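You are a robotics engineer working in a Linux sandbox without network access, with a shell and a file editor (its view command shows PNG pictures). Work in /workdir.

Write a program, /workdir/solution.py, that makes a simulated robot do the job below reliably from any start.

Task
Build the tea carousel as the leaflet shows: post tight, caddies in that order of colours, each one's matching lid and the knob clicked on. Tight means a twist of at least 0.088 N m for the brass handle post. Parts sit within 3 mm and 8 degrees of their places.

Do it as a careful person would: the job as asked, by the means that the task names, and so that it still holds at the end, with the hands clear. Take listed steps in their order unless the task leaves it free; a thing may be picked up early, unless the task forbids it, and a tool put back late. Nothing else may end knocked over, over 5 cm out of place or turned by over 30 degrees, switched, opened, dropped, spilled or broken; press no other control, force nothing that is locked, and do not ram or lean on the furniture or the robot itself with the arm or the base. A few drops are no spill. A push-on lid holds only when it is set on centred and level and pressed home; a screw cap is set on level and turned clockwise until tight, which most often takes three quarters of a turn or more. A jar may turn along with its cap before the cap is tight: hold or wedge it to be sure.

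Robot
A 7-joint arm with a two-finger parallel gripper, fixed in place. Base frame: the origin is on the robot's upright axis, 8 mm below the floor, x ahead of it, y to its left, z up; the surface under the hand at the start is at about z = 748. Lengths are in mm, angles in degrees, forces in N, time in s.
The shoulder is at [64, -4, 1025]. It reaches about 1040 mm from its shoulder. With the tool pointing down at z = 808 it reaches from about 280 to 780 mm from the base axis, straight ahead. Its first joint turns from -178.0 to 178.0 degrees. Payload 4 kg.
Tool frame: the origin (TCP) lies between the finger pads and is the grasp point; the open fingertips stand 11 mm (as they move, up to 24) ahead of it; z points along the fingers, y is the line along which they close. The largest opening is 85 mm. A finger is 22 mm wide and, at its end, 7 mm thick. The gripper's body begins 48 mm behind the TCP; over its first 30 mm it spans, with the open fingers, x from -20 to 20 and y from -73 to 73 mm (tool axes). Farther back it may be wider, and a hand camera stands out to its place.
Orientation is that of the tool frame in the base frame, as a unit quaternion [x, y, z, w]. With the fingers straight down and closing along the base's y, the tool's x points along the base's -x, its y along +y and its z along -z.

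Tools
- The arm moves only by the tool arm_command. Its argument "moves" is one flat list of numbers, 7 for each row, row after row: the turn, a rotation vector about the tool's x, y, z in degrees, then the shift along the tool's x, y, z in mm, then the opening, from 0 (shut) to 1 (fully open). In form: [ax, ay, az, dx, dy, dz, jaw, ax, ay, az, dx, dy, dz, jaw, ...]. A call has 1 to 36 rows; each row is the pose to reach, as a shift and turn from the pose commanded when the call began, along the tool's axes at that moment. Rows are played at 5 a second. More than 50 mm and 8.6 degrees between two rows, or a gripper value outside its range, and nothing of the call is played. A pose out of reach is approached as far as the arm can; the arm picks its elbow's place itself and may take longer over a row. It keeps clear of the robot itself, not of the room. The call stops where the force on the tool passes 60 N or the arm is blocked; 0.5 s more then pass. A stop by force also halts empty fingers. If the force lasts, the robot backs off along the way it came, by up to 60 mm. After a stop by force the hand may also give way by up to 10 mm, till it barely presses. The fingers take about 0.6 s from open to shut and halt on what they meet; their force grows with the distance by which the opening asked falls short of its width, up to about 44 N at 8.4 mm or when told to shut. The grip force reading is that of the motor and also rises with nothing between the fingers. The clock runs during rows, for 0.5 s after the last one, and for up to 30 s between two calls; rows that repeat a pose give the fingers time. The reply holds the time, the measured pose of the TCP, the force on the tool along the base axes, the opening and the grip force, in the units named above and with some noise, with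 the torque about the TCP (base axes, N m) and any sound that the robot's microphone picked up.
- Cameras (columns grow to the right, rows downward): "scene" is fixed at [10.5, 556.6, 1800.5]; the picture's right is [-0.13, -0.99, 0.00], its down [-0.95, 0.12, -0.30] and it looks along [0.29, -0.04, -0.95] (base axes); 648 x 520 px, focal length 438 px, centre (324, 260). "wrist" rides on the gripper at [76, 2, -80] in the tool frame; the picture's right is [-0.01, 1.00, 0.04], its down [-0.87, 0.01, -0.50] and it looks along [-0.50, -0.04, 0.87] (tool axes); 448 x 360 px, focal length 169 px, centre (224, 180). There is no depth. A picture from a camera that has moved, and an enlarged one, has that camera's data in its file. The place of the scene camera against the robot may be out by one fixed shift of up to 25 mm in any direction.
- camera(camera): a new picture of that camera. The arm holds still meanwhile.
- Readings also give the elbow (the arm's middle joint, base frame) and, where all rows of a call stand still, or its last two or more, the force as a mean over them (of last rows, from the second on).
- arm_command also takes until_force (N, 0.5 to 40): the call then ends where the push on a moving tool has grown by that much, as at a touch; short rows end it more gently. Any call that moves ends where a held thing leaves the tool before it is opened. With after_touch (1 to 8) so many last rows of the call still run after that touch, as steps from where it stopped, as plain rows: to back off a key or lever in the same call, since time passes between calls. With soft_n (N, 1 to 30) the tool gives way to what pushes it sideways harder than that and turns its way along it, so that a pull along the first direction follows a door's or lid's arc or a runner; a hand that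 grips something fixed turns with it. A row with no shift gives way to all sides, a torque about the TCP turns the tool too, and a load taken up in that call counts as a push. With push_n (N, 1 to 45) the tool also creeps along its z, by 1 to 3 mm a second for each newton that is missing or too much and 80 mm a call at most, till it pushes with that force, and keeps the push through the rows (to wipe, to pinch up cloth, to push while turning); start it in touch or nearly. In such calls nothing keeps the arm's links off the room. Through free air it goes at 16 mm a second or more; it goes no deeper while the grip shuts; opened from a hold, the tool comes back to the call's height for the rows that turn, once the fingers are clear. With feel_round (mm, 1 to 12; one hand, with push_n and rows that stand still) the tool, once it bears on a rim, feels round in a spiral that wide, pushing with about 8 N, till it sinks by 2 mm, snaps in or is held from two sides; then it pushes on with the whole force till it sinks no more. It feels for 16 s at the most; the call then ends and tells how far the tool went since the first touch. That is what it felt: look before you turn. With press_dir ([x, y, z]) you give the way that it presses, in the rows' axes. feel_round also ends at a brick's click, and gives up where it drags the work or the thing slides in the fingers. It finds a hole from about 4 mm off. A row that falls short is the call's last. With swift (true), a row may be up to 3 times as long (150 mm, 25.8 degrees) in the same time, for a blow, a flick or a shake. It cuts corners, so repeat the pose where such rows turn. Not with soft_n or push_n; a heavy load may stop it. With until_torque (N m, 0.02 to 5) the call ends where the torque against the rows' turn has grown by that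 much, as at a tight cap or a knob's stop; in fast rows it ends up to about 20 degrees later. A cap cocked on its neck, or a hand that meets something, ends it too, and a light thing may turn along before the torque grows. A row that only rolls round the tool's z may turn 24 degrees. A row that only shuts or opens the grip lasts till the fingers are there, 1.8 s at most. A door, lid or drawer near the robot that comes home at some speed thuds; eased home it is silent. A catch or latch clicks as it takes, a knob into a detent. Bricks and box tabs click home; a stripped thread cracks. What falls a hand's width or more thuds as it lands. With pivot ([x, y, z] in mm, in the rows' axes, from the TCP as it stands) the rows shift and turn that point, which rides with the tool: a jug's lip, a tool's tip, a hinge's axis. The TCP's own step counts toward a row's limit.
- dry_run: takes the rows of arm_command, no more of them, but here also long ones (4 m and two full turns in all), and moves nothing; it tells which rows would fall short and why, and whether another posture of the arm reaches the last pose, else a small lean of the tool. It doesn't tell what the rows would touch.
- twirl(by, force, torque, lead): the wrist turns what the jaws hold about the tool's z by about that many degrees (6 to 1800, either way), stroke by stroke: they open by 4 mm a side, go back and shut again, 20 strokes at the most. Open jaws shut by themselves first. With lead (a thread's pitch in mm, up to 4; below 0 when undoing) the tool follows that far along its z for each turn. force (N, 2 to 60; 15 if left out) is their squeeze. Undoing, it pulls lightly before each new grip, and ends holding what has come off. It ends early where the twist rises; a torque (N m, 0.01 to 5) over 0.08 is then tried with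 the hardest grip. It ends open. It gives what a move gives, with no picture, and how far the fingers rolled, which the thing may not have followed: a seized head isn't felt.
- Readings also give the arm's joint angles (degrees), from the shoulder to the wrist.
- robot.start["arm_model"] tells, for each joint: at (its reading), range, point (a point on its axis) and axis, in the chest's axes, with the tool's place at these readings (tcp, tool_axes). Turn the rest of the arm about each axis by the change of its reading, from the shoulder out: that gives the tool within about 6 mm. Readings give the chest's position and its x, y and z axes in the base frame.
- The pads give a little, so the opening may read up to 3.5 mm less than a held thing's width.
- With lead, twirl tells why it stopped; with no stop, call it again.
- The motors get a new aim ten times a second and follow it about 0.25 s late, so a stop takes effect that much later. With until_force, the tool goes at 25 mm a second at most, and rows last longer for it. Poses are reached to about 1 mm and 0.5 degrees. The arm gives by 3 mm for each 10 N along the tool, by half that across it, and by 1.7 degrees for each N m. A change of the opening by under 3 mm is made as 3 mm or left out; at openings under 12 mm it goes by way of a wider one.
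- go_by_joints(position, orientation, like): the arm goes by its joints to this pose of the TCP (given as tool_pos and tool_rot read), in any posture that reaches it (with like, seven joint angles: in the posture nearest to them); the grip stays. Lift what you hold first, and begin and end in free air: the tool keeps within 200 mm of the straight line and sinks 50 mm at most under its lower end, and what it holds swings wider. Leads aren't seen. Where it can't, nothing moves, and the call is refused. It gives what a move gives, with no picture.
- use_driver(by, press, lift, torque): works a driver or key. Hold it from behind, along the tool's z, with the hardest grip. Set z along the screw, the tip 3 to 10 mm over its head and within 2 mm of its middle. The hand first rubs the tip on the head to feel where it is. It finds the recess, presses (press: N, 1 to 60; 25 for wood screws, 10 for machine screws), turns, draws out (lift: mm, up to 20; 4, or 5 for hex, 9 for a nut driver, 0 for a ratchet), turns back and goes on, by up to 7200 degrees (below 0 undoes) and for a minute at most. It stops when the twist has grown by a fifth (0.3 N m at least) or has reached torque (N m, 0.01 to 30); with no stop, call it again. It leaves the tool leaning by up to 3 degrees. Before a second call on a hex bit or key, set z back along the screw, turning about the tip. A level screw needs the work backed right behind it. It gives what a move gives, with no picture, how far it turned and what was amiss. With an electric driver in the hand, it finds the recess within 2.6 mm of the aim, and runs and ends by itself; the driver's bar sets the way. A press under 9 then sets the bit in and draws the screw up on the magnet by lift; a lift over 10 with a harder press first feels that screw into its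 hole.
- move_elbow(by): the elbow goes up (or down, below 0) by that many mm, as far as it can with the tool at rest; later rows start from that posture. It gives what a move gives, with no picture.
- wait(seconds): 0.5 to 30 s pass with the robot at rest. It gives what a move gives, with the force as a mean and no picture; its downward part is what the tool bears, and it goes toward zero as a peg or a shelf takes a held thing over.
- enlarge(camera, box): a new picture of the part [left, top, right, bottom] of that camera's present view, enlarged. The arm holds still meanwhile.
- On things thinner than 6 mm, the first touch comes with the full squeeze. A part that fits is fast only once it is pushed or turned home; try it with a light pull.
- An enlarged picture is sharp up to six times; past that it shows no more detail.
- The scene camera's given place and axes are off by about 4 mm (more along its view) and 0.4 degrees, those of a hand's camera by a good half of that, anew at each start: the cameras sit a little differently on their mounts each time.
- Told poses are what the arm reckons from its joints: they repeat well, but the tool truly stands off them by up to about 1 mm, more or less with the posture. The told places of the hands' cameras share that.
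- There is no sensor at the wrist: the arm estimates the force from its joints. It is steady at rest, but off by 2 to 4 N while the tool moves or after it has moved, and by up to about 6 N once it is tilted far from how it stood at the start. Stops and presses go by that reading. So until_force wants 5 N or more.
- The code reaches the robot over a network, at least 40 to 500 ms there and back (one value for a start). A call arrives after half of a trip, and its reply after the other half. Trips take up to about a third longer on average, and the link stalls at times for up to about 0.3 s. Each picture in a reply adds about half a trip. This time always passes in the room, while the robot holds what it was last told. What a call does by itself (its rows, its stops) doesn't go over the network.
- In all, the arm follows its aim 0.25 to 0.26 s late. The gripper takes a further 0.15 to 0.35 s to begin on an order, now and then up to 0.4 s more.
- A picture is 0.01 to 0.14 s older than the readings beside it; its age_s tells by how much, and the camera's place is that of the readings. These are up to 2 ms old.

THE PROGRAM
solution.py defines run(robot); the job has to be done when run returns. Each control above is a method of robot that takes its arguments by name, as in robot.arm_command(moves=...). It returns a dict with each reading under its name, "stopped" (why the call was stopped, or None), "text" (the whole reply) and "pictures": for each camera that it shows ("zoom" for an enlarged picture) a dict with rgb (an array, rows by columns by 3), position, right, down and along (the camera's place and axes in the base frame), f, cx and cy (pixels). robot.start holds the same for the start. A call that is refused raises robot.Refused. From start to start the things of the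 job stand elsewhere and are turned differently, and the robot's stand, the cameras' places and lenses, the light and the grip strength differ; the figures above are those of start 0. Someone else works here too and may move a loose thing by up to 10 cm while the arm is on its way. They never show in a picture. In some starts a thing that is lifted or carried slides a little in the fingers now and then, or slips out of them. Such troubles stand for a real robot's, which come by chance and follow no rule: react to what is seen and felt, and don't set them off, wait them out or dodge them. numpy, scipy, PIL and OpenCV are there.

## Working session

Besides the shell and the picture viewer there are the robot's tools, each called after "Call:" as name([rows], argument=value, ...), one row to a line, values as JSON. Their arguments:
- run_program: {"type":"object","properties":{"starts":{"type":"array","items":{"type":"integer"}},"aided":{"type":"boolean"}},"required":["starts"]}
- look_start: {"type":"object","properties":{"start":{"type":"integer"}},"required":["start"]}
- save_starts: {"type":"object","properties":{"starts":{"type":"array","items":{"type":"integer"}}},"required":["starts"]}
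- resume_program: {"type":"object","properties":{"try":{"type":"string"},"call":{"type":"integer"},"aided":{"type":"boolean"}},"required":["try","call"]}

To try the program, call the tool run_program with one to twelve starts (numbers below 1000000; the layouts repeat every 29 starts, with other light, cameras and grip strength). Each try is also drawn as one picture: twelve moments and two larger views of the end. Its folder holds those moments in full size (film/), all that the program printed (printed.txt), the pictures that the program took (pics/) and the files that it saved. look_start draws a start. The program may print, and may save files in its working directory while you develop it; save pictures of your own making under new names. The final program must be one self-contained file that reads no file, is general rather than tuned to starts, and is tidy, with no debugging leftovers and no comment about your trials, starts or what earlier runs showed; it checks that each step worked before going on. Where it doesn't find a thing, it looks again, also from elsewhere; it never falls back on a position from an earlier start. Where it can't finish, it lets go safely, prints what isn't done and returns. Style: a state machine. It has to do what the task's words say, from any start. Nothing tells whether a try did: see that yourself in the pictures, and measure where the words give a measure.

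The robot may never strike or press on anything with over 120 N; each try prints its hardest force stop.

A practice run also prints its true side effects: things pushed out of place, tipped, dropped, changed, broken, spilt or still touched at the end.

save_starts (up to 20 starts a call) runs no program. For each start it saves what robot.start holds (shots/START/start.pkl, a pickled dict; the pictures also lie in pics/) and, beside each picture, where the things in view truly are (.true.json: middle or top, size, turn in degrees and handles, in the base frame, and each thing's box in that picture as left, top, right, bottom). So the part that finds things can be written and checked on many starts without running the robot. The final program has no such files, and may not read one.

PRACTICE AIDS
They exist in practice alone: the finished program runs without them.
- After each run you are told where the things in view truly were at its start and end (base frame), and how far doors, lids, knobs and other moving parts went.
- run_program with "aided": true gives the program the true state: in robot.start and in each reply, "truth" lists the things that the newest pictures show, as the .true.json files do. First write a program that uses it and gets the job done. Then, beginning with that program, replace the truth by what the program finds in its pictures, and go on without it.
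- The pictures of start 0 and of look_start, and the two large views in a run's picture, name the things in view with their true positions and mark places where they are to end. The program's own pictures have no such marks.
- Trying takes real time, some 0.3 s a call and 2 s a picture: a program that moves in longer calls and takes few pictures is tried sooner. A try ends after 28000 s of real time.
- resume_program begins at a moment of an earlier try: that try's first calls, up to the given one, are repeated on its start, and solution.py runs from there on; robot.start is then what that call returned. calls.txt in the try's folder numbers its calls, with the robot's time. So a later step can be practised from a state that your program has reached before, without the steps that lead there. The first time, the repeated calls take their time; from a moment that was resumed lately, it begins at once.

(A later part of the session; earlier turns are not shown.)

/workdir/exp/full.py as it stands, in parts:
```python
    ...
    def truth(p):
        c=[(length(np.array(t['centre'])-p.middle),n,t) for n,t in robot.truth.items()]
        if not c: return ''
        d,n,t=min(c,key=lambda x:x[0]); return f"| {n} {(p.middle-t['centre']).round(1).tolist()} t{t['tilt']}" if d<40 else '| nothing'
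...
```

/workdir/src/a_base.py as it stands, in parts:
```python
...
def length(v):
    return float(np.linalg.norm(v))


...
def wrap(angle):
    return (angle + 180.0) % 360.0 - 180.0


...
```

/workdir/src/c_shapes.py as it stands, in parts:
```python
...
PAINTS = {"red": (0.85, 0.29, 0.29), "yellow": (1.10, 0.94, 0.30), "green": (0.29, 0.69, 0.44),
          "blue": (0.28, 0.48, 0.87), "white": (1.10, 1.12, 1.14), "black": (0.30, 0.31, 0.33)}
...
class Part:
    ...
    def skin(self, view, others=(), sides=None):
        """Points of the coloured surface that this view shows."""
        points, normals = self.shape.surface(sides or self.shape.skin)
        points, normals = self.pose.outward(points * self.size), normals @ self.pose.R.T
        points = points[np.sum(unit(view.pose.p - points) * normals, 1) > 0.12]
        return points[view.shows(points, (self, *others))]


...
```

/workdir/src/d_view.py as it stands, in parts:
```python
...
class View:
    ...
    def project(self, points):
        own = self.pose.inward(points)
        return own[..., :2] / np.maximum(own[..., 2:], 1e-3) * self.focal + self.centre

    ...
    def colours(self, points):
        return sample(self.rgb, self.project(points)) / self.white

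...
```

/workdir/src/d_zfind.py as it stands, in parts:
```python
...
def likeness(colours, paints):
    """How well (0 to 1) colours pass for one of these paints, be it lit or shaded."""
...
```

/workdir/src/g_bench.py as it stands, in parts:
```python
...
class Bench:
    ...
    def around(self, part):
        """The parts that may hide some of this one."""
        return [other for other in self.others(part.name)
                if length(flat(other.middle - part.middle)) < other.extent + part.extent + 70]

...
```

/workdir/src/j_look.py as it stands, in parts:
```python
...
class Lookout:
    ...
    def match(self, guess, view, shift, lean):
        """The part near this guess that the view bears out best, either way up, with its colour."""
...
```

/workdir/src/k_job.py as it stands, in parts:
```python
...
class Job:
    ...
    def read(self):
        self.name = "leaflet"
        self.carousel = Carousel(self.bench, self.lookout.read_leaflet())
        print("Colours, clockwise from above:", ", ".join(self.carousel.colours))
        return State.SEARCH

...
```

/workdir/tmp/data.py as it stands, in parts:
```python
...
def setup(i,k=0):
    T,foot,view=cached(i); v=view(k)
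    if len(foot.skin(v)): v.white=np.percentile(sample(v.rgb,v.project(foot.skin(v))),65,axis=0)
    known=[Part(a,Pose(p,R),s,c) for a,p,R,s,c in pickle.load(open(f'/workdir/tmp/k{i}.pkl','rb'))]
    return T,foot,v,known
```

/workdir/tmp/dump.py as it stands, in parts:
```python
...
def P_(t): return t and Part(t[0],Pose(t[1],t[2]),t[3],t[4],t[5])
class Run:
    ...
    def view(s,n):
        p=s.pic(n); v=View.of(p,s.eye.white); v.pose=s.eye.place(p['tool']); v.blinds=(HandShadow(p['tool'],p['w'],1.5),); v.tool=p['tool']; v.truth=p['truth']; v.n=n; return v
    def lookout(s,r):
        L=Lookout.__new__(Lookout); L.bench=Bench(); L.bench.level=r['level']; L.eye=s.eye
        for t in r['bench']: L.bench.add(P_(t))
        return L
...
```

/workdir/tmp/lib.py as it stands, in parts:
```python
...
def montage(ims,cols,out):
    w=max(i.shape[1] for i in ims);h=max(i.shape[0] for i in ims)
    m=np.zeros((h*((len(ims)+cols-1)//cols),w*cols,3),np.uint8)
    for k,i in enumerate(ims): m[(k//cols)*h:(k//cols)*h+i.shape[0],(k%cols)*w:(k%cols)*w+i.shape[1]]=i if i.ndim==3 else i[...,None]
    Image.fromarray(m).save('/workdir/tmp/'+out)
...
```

View /workdir/tmp/a.png

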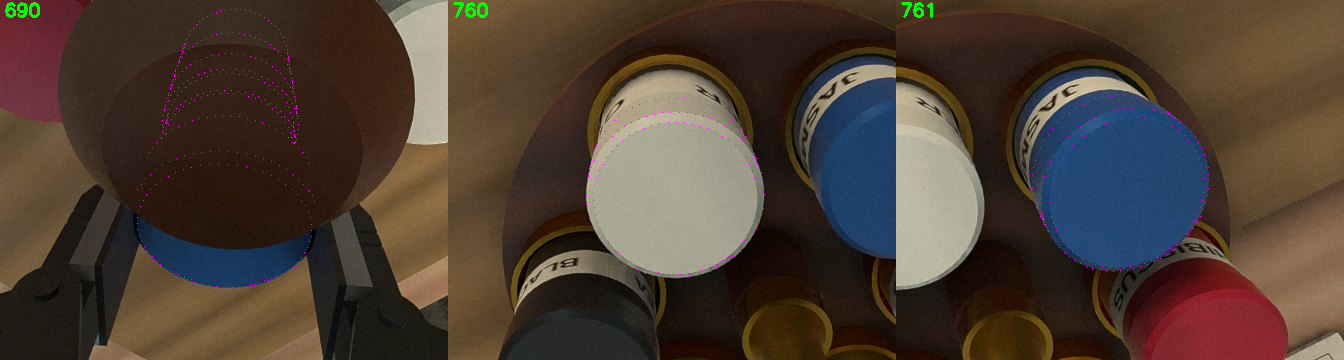

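```bash
cd /workdir && for s in 0 1 2 4 6 7; do awk -v s=$s '/# STATE/{st=$3" "$4" "$5} /heard/{match($0,/ F \[[^]]*\]/); f=substr($0,RSTART,RLENGTH); n=split(f,a,", "); match($0,/heard: [a-z, ]*/); h=substr($0,RSTART,RLENGTH); if (a[3]+0<12) print s,$1,st,a[3],h}' runs/015_start$s/log.txt; done; tmp/say 015_start6 | grep -B6 -A2 'fell short' | cut -c1-110; n=$(grep -B3 "fell short" runs/015_start6/log.txt | grep -v '^#' | tail -2 | cut -c1-330); echo "$n"; for s in 2 6; do n=$(grep "push_n': 16" runs/015_start$s/log.txt | cut -d' ' -f1); tmp/calls 015_start$s $((n-6)) $((n+22)) 200 | awk '{printf "%s %s Mz%s; ", $1, $(NF>16?9:8), $(NF>16?11:10)}'; echo; done
```

```text
1 242 MOUNT knob n 3.74] heard: snap
2 235 PRESS knob n 1.9] heard: snap
6 248 PRESS knob n 3.4] heard: snap
7 284 PRESS knob n 0.2] heard: snap
refit 300 yellow caddy [231.0,636.4,777.9] t0.2 q0.75 e196 d [-0.4,0.3,0.1] |[0.1,0.4,0.1] t0
CHOOSE yellow caddy n 300 t 726.2 real 1198
SEARCH green caddy n 300 t 726.2 real 1198
id 314 g0.46 t0 -> white caddy [563.0,271.9,735.7] t0.3 q0.71 e333 d 6.7 |[-0.1,0.0,-0.1] t0
id 317 g0.34 t0 -> black caddy [-42.6,243.2,760.9] t58.0 q0.38 e83 d 12.9 | nothing
id 319 g0.38 t58 -> black caddy [-35.0,296.1,796.6] t166.8 q0.27 e5 d 33.5 | nothing
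SETBACK SEARCH green caddy the arm fell short of its aim
RECOVER green caddy n 321 t 773.8 real 1244
follow 325 turntable [286.4,618.6,770.0] t0.0 q0.62 e1195 d [-0.4,0.0,-0.3] spin 0.0 |[0.4,-0.4,-0.3] t0
320 arm_c {'moves': 7} t 772.8 p [-30.2, 249.9, 878.0] F [2.4, -0.6, 0.0] M [0.01, 0.38, 0.0] w 85.1 0.1 q [64, 19, -56, 131, 25, 40, -24] ["out of reach, approached as far as the arm can: row 3 (row 3: the arm would meet the robot's body; short by 22.0 mm and 3.0 degrees)"]
321 arm_c {'moves': 5} t 773.8 p [-30.2, 250.2, 877.9] F [2.5, -0.7, -0.1] M [0.01, 0.4, 0.0] w 85.1 0.1 q [64, 19, -56, 131, 25, 41, -24] ["out of reach, approached as far as the arm can: row 1 (row 1: the arm would meet the robot's body; short by 9.0 mm and 1.0 degrees)"]
183 [-1.2,2.9,0.5] Mz0.08; 184 [0.48,0.92,-0.23] Mz0.08; 186 [0.9,-0.2,0.0] Mz-0.05; 187 [0.52,0.26,0.79] Mz-0.01; 188 [1.01,0.38,0.93] Mz0.0; 189 F MzMz; 190 [0.4,-3.9,14.9] Mz0.59; 191 [0.2,-1.3,14.2] Mz0.55; 192 [0.1,0.4,13.8] Mz0.59; 193 [0.3,1.2,14.2] Mz0.57; 194 [0.5,0.8,13.8] Mz0.43; 195 [2.4,0.9,13.8] Mz0.47; 196 [0.3,0.7,14.3] Mz0.45; 197 [0.7,-0.2,13.9] Mz0.53; 198 [0.6,0.7,13.6] Mz0.6; 199 [1.1,0.0,14.0] Mz0.46; 200 [1.63,2.24,2.35] Mz0.08; 201 [1.16,0.79,0.59] Mz-0.08; 202 [0.9,-0.6,0.4] Mz-0.09; 203 [1.3,-0.5,-0.2] Mz-0.1; 204 [1.2,-0.7,1.3] Mz-0.02; 205 [-0.1,-0.2,0.4] Mz-0.01; 206 [-0.8,-0.8,1.0] Mz-0.01; 207 [0.3,-0.3,1.5] Mz-0.01; 208 [0.2,0.2,0.5] Mz-0.05; 209 [1.2,-0.6,1.0] Mz0.02; 210 [0.8,-0.2,0.0] Mz-0.01; 211 [0.2,0.4,0.2] Mz-0.01; 
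196 [2.3,1.3,5.3] Mz0.44; 197 [2.28,1.18,3.55] Mz-0.05; 199 [2.0,0.3,-0.1] Mz0.03; 200 [1.92,0.73,0.14] Mz0.17; 201 [1.49,0.52,0.02] Mz0.05; 202 F MzMz; 203 [-0.1,-3.4,15.5] Mz0.75; 204 [0.1,-3.8,16.9] Mz0.42; 205 [-0.6,-1.0,17.1] Mz0.59; 206 [-1.2,0.8,15.1] Mz0.67; 207 [-0.6,0.5,16.6] Mz0.77; 208 [0.6,0.6,16.8] Mz0.62; 209 [0.6,0.6,16.3] Mz0.64; 210 [1.7,1.5,15.8] Mz0.87; 211 [1.6,2.0,14.4] Mz0.89; 212 [3.1,0.3,14.9] Mz0.62; 213 [3.41,3.7,3.11] Mz0.53; 214 [1.89,1.18,0.17] Mz0.1; 215 [2.7,-0.8,1.7] Mz-0.1; 216 [2.1,0.6,1.8] Mz-0.16; 217 [2.5,0.7,2.8] Mz0.13; 218 [3.0,-0.1,2.6] Mz-0.12; 219 [1.9,0.8,3.2] Mz0.08; 220 [1.7,1.2,2.1] Mz-0.01; 221 [1.7,0.8,1.6] Mz-0.08; 222 [1.5,0.6,3.0] Mz-0.16; 223 [2.5,1.2,3.1] Mz0.0; 224 [2.7,1.5,2.8] Mz-0.11; 
```

```bash
cd /workdir && export OMP_NUM_THREADS=1; cat > tmp/t21.py <<'E'
exec(open('/workdir/tmp/dump.py').read())
for name in sys.argv[1:]:
    R=Run(name); out=[]
    for r in R.dump:
        if r['what']=='id' and r['res'][0] in('caddy','lid') and r['res'][5]>.42:
            v=R.view(r['n']); p=P_(r['res']); L=R.lookout(r); pts=p.skin(v,L.bench.around(p)); c=v.colours(pts)
            m={k:float(likeness(c,[q]).mean()) for k,q in PAINTS.items()}; o=sorted(m,key=m.get)[::-1]
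            t=min(v.truth.values(),key=lambda t:length(p.middle-t['centre'])); tn=t['name'].split()[0] if length(p.middle-t['centre'])<8 else 'black'
            out.append(f"{r['n']}:{tn[:3]}{p.kind[0]} {m[tn]:.2f}/{max(x for k,x in m.items() if k!=tn):.2f}"+(f" {np.median(c,0).round(2)}" if m[tn]<.3 else ''))
    print(name,R.eye.white.round(),' '.join(out))
E
python3 tmp/t21.py 015_start{0,1,2,4,6,7}; python3 tmp/dump.py 015_start6 3 314 317 319
```

```text
015_start0 [164. 162. 168.] 29:yelc 0.92/0.00 31:whic 0.94/0.21 33:blac 0.61/0.11 35:grec 0.47/0.17 37:bluc 0.41/0.42 43:redc 0.24/0.03 [0.51 0.26 0.16] 45:yell 0.86/0.00 47:blul 0.84/0.06 49:whil 0.94/0.25 51:redl 0.72/0.01 53:blal 0.83/0.10 55:grel 0.83/0.04 67:bluc 0.51/0.32
015_start1 [160. 161. 152.] 29:redc 0.66/0.01 31:bluc 0.48/0.34 33:blac 0.44/0.11 35:yelc 0.80/0.02 42:whic 0.95/0.26 44:whic 0.83/0.49 47:grec 0.50/0.11 49:blul 0.88/0.04 51:whil 0.98/0.15 53:grel 0.81/0.04 55:yell 0.87/0.00 57:blal 0.82/0.24 59:redl 0.61/0.01 83:grec 0.39/0.12 529:whil 0.97/0.20
015_start2 [211. 220. 224.] 29:yelc 0.84/0.01 31:whic 0.90/0.47 33:bluc 0.51/0.31 35:blac 0.63/0.07 37:grec 0.21/0.30 [0.28 0.36 0.22] 39:redc 0.27/0.04 [0.52 0.26 0.19] 42:blac 0.04/0.78 [0.24 0.42 0.79] 46:grel 0.87/0.04 48:blul 0.86/0.10 50:redl 0.88/0.00 52:whil 0.93/0.16 54:blal 0.89/0.13 56:yell 0.93/0.00 71:grec 0.13/0.33 [0.33 0.39 0.26] 256:grec 0.32/0.24
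015_start4 [167. 164. 146.] 29:redc 0.87/0.00 31:whic 0.95/0.29 33:yelc 0.82/0.00 35:bluc 0.61/0.24 37:blac 0.29/0.05 [0.23 0.17 0.11] 48:grel 0.79/0.02 51:blul 0.63/0.11 53:yell 0.83/0.00 55:blal 0.80/0.10 57:whil 0.99/0.12 71:grec 0.31/0.09 73:redl 0.71/0.00 75:redl 0.57/0.00 89:blac 0.51/0.12 434:bluc 0.66/0.19 699:blul 0.81/0.04
015_start6 [190. 206. 209.] 30:whic 0.95/0.41 32:yelc 0.68/0.03 34:blac 0.70/0.08 36:bluc 0.57/0.31 38:redc 0.48/0.02 49:blul 0.73/0.09 51:blal 0.85/0.28 53:redl 0.73/0.01 55:whil 0.97/0.11 57:grel 0.78/0.06 59:yell 0.80/0.00 70:grec 0.19/0.26 [0.33 0.42 0.27] 72:blac 0.25/0.41 [0.26 0.39 0.39] 314:grec 0.20/0.29 [0.34 0.44 0.29] 339:grec 0.21/0.27 [0.32 0.43 0.27] 346:grec 0.23/0.26 [0.33 0.43 0.27] 366:grec 0.23/0.27 [0.33 0.44 0.28] 368:grec 0.22/0.27 [0.34 0.44 0.28] 394:grec 0.18/0.31 [0.36 0.47 0.3 ] 402:grec 0.23/0.26 [0.32 0.42 0.27] 421:grec 0.30/0.26
015_start7 [148. 161. 163.] 30:yelc 0.88/0.00 32:whic 0.96/0.17 34:blac 0.56/0.08 36:grec 0.42/0.15 38:bluc 0.38/0.35 48:blul 0.86/0.07 50:yell 0.95/0.00 53:grel 0.79/0.06 55:blal 0.04/0.46 [0.75 0.64 0.42] 57:blal 0.97/0.14 59:redl 0.84/0.00 62:whil 0.98/0.17 64:whil 0.98/0.13 87:blal 0.90/0.14 89:blal 0.89/0.10 91:redc 0.81/0.01 93:redc 0.82/0.01 107:grec 0.35/0.15 295:grec 0.47/0.12 364:redc 0.82/0.01 366:redc 0.84/0.00 380:redc 0.71/0.00
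```

View /workdir/tmp/a.png

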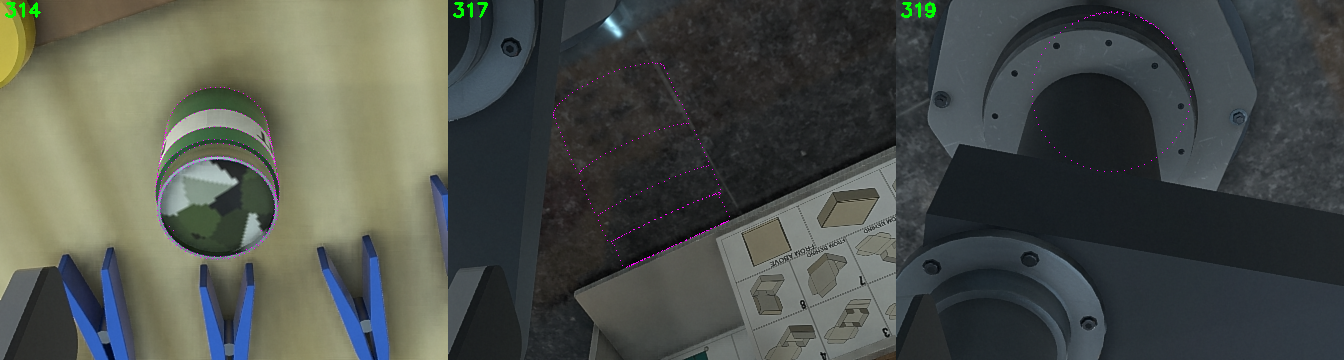

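```bash
cd /workdir && export OMP_NUM_THREADS=1; cat tmp/data.py; cat > tmp/t22.py <<'E'
exec(open('/workdir/tmp/dump.py').read())
exec(open('/workdir/tmp/data.py').read())
rows=[]
for name in ['015_start%d'%i for i in (0,1,2,4,6,7)]:
    R=Run(name)
    for r in R.dump:
        if r['res'] and r['res'][0] in('caddy','lid') and r['res'][5]>.45 and r['held'] is None and r['res'][1][2]<r['level']+25:
            v=R.view(r['n']); p=P_(r['res']); L=R.lookout(r); pts=p.skin(v,L.bench.around(p))
            t=min(v.truth.values(),key=lambda t:length(p.middle-t['centre'])); tn=t['name'].split()[0] if length(p.middle-t['centre'])<8 else 'black' if p.kind=='lid' and p.quality>.55 else None
            if tn and len(pts)>14: rows.append((name,'w',p.kind,tn,v.colours(pts)))
for i in [*range(13),15]:
    T,foot,v,known=setup(i)
    for p in known:
        if p.kind in('caddy','lid'):
            pts=p.skin(v,[k for k in known if k is not p])
            tn=min(T,key=lambda n:length(p.middle-T[n]['centre'])); tn=tn.split()[0] if length(p.middle-T[tn]['centre'])<15 else 'black'
            if len(pts)>14: rows.append((i,'s',p.kind,tn,v.colours(pts)))
pickle.dump(rows,open('/workdir/tmp/colours.pkl','wb')); print(len(rows))
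E
python3 tmp/t22.py; cat > tmp/t23.py <<'E'
exec(open('/workdir/tmp/lib.py').read())
rows=pickle.load(open('/workdir/tmp/colours.pkl','rb'))
for kind in('caddy','lid'):
  for cam in 'ws':
    for c in PAINTS:
        m=np.array([np.median(r[4],0) for r in rows if r[1:4]==(cam,kind,c)],np.float32)
        if not len(m): continue
        h=cv2.cvtColor(m[None],cv2.COLOR_RGB2HSV)[0]; 
        if c=='red': h[:,0]=wrap(h[:,0])
        print(kind,cam,c,len(m),'H %.0f..%.0f S %.2f..%.2f V %.2f..%.2f'%tuple(np.array([h.min(0),h.max(0)]).T.ravel()))
E
python3 tmp/t23.py
```

```text
exec(open('/workdir/tmp/lib.py').read())
STARTS=[0,1,2,3,4,5,6,7,8,9,10,11,12,15]
class FakeArm(Arm):
    def __init__(s): s.shoulder=np.array([60,0,1025.]); s.upper=420.8; s.fore=314.3; s.hand=310
def short(n):
    w=n.split()
    return (w[0]+' '+w[-1]) if w[-1] in('lid','caddy') else w[-1]
class D:
    def __init__(s,i):
        s.i=i; P=s.P=load_run(('012' if i in(1,15) else '013')+f'_start{i}/../'+('012' if i in(1,15) else '013')+f'_start{i}/.')
        s.T={}
        for t in json.load(open(f'/workdir/shots/{i}/pics/000_scene.true.json'))['things']: s.T[short(t['name'])]=t
        for p in P:
            for n,t in p['truth'].items(): s.T[short(n)]=t
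        s.size=(s.T['turntable']['size'][0]+s.T['foot']['size'][0])/324
        e=s.eye=HandCamera.__new__(HandCamera); e.plain=View.of(P[0]); tool=P[0]['tool']
        e.told=Pose(tool.inward(e.plain.pose.p),tool.R.T@e.plain.pose.R); e.error=np.zeros(6); e.arm=FakeArm()
        f=s.T['foot']; s.foot=Part('foot',Pose(np.array([*f['centre'][:2],(f['foot_top_z'][0]+f['foot_top_z'][1]+f['centre'][2])/3-43*s.size]),np.eye(3)),s.size)
        if os.path.exists(f'/workdir/tmp/cal{i}.pkl'): e.error,s.cp,s.cs=pickle.load(open(f'/workdir/tmp/cal{i}.pkl','rb'))
    def hand(s,p):
        v=View.of(p); v.pose=s.eye.place(p['tool']); v.blinds=(HandShadow(p['tool'],p['w'],1.5),); return v
    def mos(s,k): return stitch(s.P[k],s.P[k+1:k+10],3)
    def scene(s): return View.of(s.mos(1))
    def over(s,k): return s.hand(s.mos([11,21,31,47][k]))
    def shots(s): return s.P[41:47]
np.set_printoptions(linewidth=200,suppress=True)
def cached(i):
    f=f'/workdir/tmp/d{i}.pkl'
    if not os.path.exists(f):
        d=D(i); m=[d.mos(k) for k in (1,11,21,31,47) if k<len(d.P)]
        for x in m: x['rgb']=np.clip(x['rgb']+.5,0,255).astype('u1')
        v=View.of(m[0]); foot=Part('foot',Pose(d.cp,np.eye(3)),d.cs)
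        g=max((fit(foot.at(foot.pose.shifted([a,b,0])),[v],(8,8,20),.3) for a in(-15,0,15) for b in (-15,0,15)),key=lambda p:p.quality); g=fit(g,[v],(3,3,12),.3)
        print(i,'scene shift',(foot.pose.p-g.pose.p).round(1),round(g.quality,2))
        m[0]['position']=m[0]['position']+foot.pose.p-g.pose.p
        pickle.dump((d.T,foot,m,[None]+[d.eye.place(x['tool']) for x in m[1:]]),open(f,'wb'))
    T,foot,m,ps=pickle.load(open(f,'rb'))
    def view(k):
        v=View.of(m[k])
        if k: v.pose=ps[k]; v.blinds=(HandShadow(m[k]['tool'],m[k]['w'],1.5),)
        return v
    return T,foot,view
def setup(i,k=0):
    T,foot,view=cached(i); v=view(k)
    if len(foot.skin(v)): v.white=np.percentile(sample(v.rgb,v.project(foot.skin(v))),65,axis=0)
    known=[Part(a,Pose(p,R),s,c) for a,p,R,s,c in pickle.load(open(f'/workdir/tmp/k{i}.pkl','rb'))]
    return T,foot,v,known
324
caddy w red 18 H -0..19 S 0.44..0.76 V 0.41..0.83
caddy w yellow 12 H 39..47 S 0.60..0.85 V 0.56..0.84
caddy w green 27 H 86..114 S 0.34..0.52 V 0.30..0.53
caddy w blue 14 H 222..233 S 0.37..0.57 V 0.35..0.61
caddy w white 12 H 27..42 S 0.09..0.19 V 0.51..0.87
caddy w black 14 H 28..38 S 0.31..0.51 V 0.19..0.29
caddy s red 13 H -3..14 S 0.69..0.79 V 0.53..0.74
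caddy s yellow 14 H 38..47 S 0.67..0.89 V 0.66..0.96
caddy s green 9 H 39..127 S 0.15..0.50 V 0.28..0.82
caddy s blue 13 H 223..236 S 0.32..0.58 V 0.36..0.60
caddy s white 14 H 28..42 S 0.07..0.17 V 0.67..1.00
caddy s black 11 H 27..38 S 0.30..0.44 V 0.16..0.35
lid w red 11 H -10..8 S 0.60..0.77 V 0.64..0.92
lid w yellow 11 H 42..51 S 0.67..0.85 V 0.92..1.11
lid w green 12 H 132..151 S 0.52..0.64 V 0.55..0.66
lid w blue 11 H 216..224 S 0.61..0.78 V 0.74..0.85
lid w white 13 H 79..200 S 0.00..0.04 V 0.91..1.17
lid w black 12 H 40..239 S 0.06..0.44 V 0.20..0.75
lid s red 13 H -12..5 S 0.56..0.74 V 0.74..0.90
lid s yellow 14 H 41..50 S 0.62..0.83 V 1.03..1.18
lid s green 14 H 134..158 S 0.46..0.62 V 0.61..0.74
lid s blue 14 H 215..224 S 0.61..0.76 V 0.80..0.94
lid s white 14 H 84..308 S 0.00..0.03 V 1.03..1.17
lid s black 14 H 206..225 S 0.11..0.27 V 0.26..0.39
```

```bash
cd /workdir && export OMP_NUM_THREADS=1; cat > tmp/t23.py <<'E'
exec(open('/workdir/tmp/lib.py').read())
rows=pickle.load(open('/workdir/tmp/colours.pkl','rb'))
for c in PAINTS:
    m=np.array([np.median(r[4],0) for r in rows if r[2:4]==('caddy',c)]); print(c,(np.median(m,0)/[.8,.77,.74]).round(2))
T={"red":(.80,.29,.25),"yellow":(.95,.80,.26),"green":(.35,.56,.33),"blue":(.33,.42,.66),"white":(1.0,1.0,.98),"black":(.29,.26,.21)}
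for kind,tab in(('caddy',PAINTS),('caddy',T),('lid',PAINTS)):
  for c in PAINTS:
    out=[]
    for r in rows:
        if r[2:4]==(kind,c):
            med=np.median(r[4],0); m={k:np.sqrt(-4*np.log(1e-200+likeness(med,[p]))) for k,p in tab.items()}
            out.append((round(min(v for k,v in m.items() if k!=c)-m[c],1),round(m[c],1),round(float(likeness(r[4],[tab[c]]).mean()),2),r[1]))
    out.sort(); print(kind,c,[tuple(map(str,o)) for o in out[:3]],'min like w',min(o[2] for o in out if o[3]=='w'))
E
python3 tmp/t23.py | tr -d "'"
```

```text
red [0.76 0.29 0.24]
yellow [0.99 0.76 0.22]
green [0.35 0.52 0.33]
blue [0.33 0.42 0.69]
white [0.98 0.97 0.92]
black [0.29 0.25 0.19]
caddy red [(-0.6, 3.1, 0.14, w), (0.8, 2.7, 0.18, w), (1.1, 2.4, 0.24, w)] min like w 0.14
caddy yellow [(1.5, 2.0, 0.37, w), (3.3, 1.2, 0.65, s), (3.5, 1.1, 0.68, w)] min like w 0.37
caddy green [(-4.4, 4.8, 0.1, s), (-2.1, 3.7, 0.31, s), (-0.8, 2.9, 0.13, w)] min like w 0.13
caddy blue [(-0.9, 2.5, 0.18, s), (-0.2, 2.0, 0.32, w), (0.1, 1.9, 0.35, s)] min like w 0.32
caddy white [(0.7, 0.9, 0.83, w), (1.4, 0.5, 0.9, w), (1.5, 0.4, 0.95, w)] min like w 0.83
caddy black [(0.4, 1.9, 0.42, s), (1.0, 1.7, 0.52, s), (1.2, 1.5, 0.54, w)] min like w 0.29
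caddy red [(-0.8, 3.1, 0.14, w), (0.7, 2.3, 0.29, w), (1.2, 1.9, 0.39, w)] min like w 0.14
caddy yellow [(1.4, 1.8, 0.44, w), (3.2, 0.9, 0.75, w), (3.3, 0.9, 0.69, s)] min like w 0.44
caddy green [(-3.1, 3.2, 0.32, s), (-0.9, 1.7, 0.31, s), (0.2, 1.3, 0.66, w)] min like w 0.66
caddy blue [(1.6, 1.0, 0.67, s), (2.4, 0.5, 0.75, w), (2.6, 0.5, 0.8, s)] min like w 0.75
caddy white [(0.8, 0.5, 0.9, w), (1.4, 0.4, 0.95, w), (1.7, 0.4, 0.97, w)] min like w 0.9
caddy black [(1.3, 0.7, 0.87, s), (1.6, 0.7, 0.89, s), (1.9, 0.5, 0.93, w)] min like w 0.8
lid red [(2.6, 1.5, 0.53, s), (2.6, 1.8, 0.41, s), (3.2, 1.2, 0.61, s)] min like w 0.53
lid yellow [(2.1, 1.8, 0.48, s), (3.2, 1.2, 0.72, s), (3.3, 1.2, 0.72, s)] min like w 0.8
lid green [(1.9, 1.5, 0.52, s), (2.3, 1.4, 0.57, s), (2.5, 1.1, 0.65, s)] min like w 0.75
lid blue [(3.1, 1.0, 0.7, s), (3.2, 0.9, 0.73, w), (3.6, 0.7, 0.8, s)] min like w 0.62
lid white [(2.3, 0.3, 0.94, w), (2.4, 0.3, 0.98, w), (2.7, 0.2, 0.98, w)] min like w 0.93
lid black [(-1.8, 3.6, 0.04, w), (1.4, 0.8, 0.8, s), (1.4, 1.0, 0.73, s)] min like w 0.04
```

```bash
cd /workdir && export OMP_NUM_THREADS=1; cat > tmp/t24.py <<'E'
exec(open('/workdir/tmp/dump.py').read())
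T={"red":(.78,.29,.24),"yellow":(.98,.78,.24),"green":(.35,.53,.33),"blue":(.33,.42,.68),"white":(1.0,1.0,.96),"black":(.29,.26,.20)}
out=[]
for name in ['015_start%d'%i for i in (0,1,2,4,6,7)]:
    R=Run(name)
    for r in R.dump:
        if r['res'] and r['res'][0] in('caddy',) and r['res'][5]>.45 and r['held'] is None and r['res'][1][2]<r['level']+25:
            v=R.view(r['n']); p=P_(r['res']); L=R.lookout(r); pts=p.skin(v,L.bench.around(p))
            t=min(v.truth.values(),key=lambda t:length(p.middle-t['centre'])); c=t['name'].split()[0]
            if length(p.middle-t['centre'])>8 or len(pts)<14: continue
            med=np.median(v.colours(pts),0); m={k:np.sqrt(-4*np.log(1e-200+likeness(med,[q]))) for k,q in T.items()}
            im=np.clip(v.rgb,0,255).astype('u1')
            for x,y in v.project(pts).round().astype(int): im[y:y+2,x:x+2]=(255,0,255)
            out.append((round(min(v for k,v in m.items() if k!=c)-m[c],1),name,r['n'],r['what'],c,med.round(2).tolist(),im))
out.sort(key=lambda o:o[0])
for o in out[:8]: print(*o[:-1])
montage([o[-1] for o in out[:3]],3,'a.png')
E
python3 tmp/t24.py
```

```text
-0.8 015_start7 368 refit red [0.8299999833106995, 0.47999998927116394, 0.46000000834465027]
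0.5 015_start2 71 id green [0.33000001311302185, 0.38999998569488525, 0.25999999046325684]
0.8 015_start0 459 refit red [0.5400000214576721, 0.3100000023841858, 0.20000000298023224]
0.9 015_start6 283 refit yellow [0.6899999976158142, 0.5699999928474426, 0.27000001072883606]
0.9 015_start6 431 refit green [0.3400000035762787, 0.41999998688697815, 0.27000001072883606]
1.0 015_start1 44 id white [0.5099999904632568, 0.4699999988079071, 0.4099999964237213]
1.2 015_start2 37 id green [0.2800000011920929, 0.36000001430511475, 0.2199999988079071]
1.3 015_start6 70 id green [0.33000001311302185, 0.41999998688697815, 0.27000001072883606]
```

View /workdir/tmp/a.png

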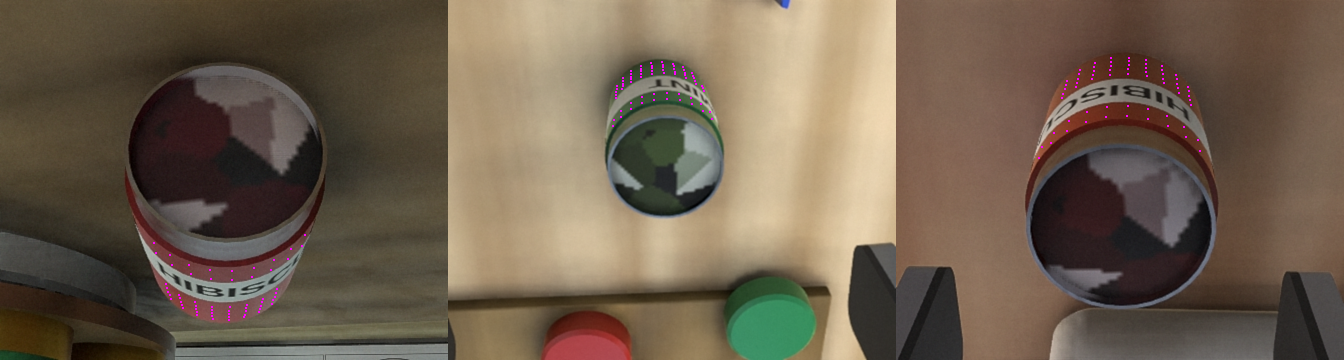

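```bash
cd /workdir && cat > tmp/moved.py <<'E'
import json,sys,re,numpy as np
for name in sys.argv[1:]:
    d=f'/workdir/runs/{name}'; meta=json.load(open(d+'/meta.json')); st=[]
    for l in open(d+'/log.txt'):
        m=re.match(r'# STATE (\w+) (.*) n (\d+) t',l)
        if m: st.append((int(m[3]),m[1],m[2]))
    last={}
    for n,m in meta.items():
        n=int(n); s=([x for x in st if x[0]<n] or [(0,'','')])[-1]
        for t in m['truth'] or []:
            w=t['name'].split(); k=(w[0]+' '+w[-1]) if w[-1] in('lid','caddy') else w[-1]
            if k in last:
                n0,c0,s0=last[k]; dd=np.linalg.norm(np.subtract(t['centre'],c0)[:2])
                tt=last.get('turntable',(0,[0,0,0]))[1]; on=np.linalg.norm(np.subtract(t['centre'],tt)[:2])<70
                if dd>6 and not on and not (k==s[2] and s[1] in('MOUNT','PUT_ASIDE','CHECK')): print(name,k,f'{n0}({s0[1]} {s0[2]})->{n}({s[1]} {s[2]})',c0,t['centre'],'d',round(dd),'tilt',t['tilt'])
            last[k]=(n,t['centre'],s)
E
python3 tmp/moved.py 014_start0 015_start{0,1,2,4,6,7}
```

```text
014_start0 yellow caddy 46(SEARCH leaflet)->49(SEARCH leaflet) [258.0, 384.0, 785.0] [218.0, 465.0, 785.0] d 90 tilt 0
015_start0 post 137(PICK post)->142(RECOVER post) [74.0, 580.0, 793.0] [104.0, 629.0, 768.0] d 57 tilt 95
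015_start0 post 168(PICK post)->173(RECOVER post) [104.0, 629.0, 793.0] [128.0, 668.0, 768.0] d 46 tilt 95
015_start0 knob 317(PICK knob)->322(RECOVER knob) [146.0, 521.0, 797.0] [122.0, 578.0, 772.0] d 62 tilt 180
015_start4 blue caddy 71(SEARCH leaflet)->73(SEARCH leaflet) [541.0, 128.0, 780.0] [536.0, 184.0, 780.0] d 56 tilt 0
015_start4 blue lid 690(MOUNT blue lid)->699(RECOVER blue lid) [570.0, 418.0, 873.0] [373.0, 483.0, 757.0] d 207 tilt 0
015_start7 green caddy 289(PRESS knob)->291(PICK green caddy) [358.0, 504.0, 779.0] [379.0, 526.0, 779.0] d 30 tilt 0
```

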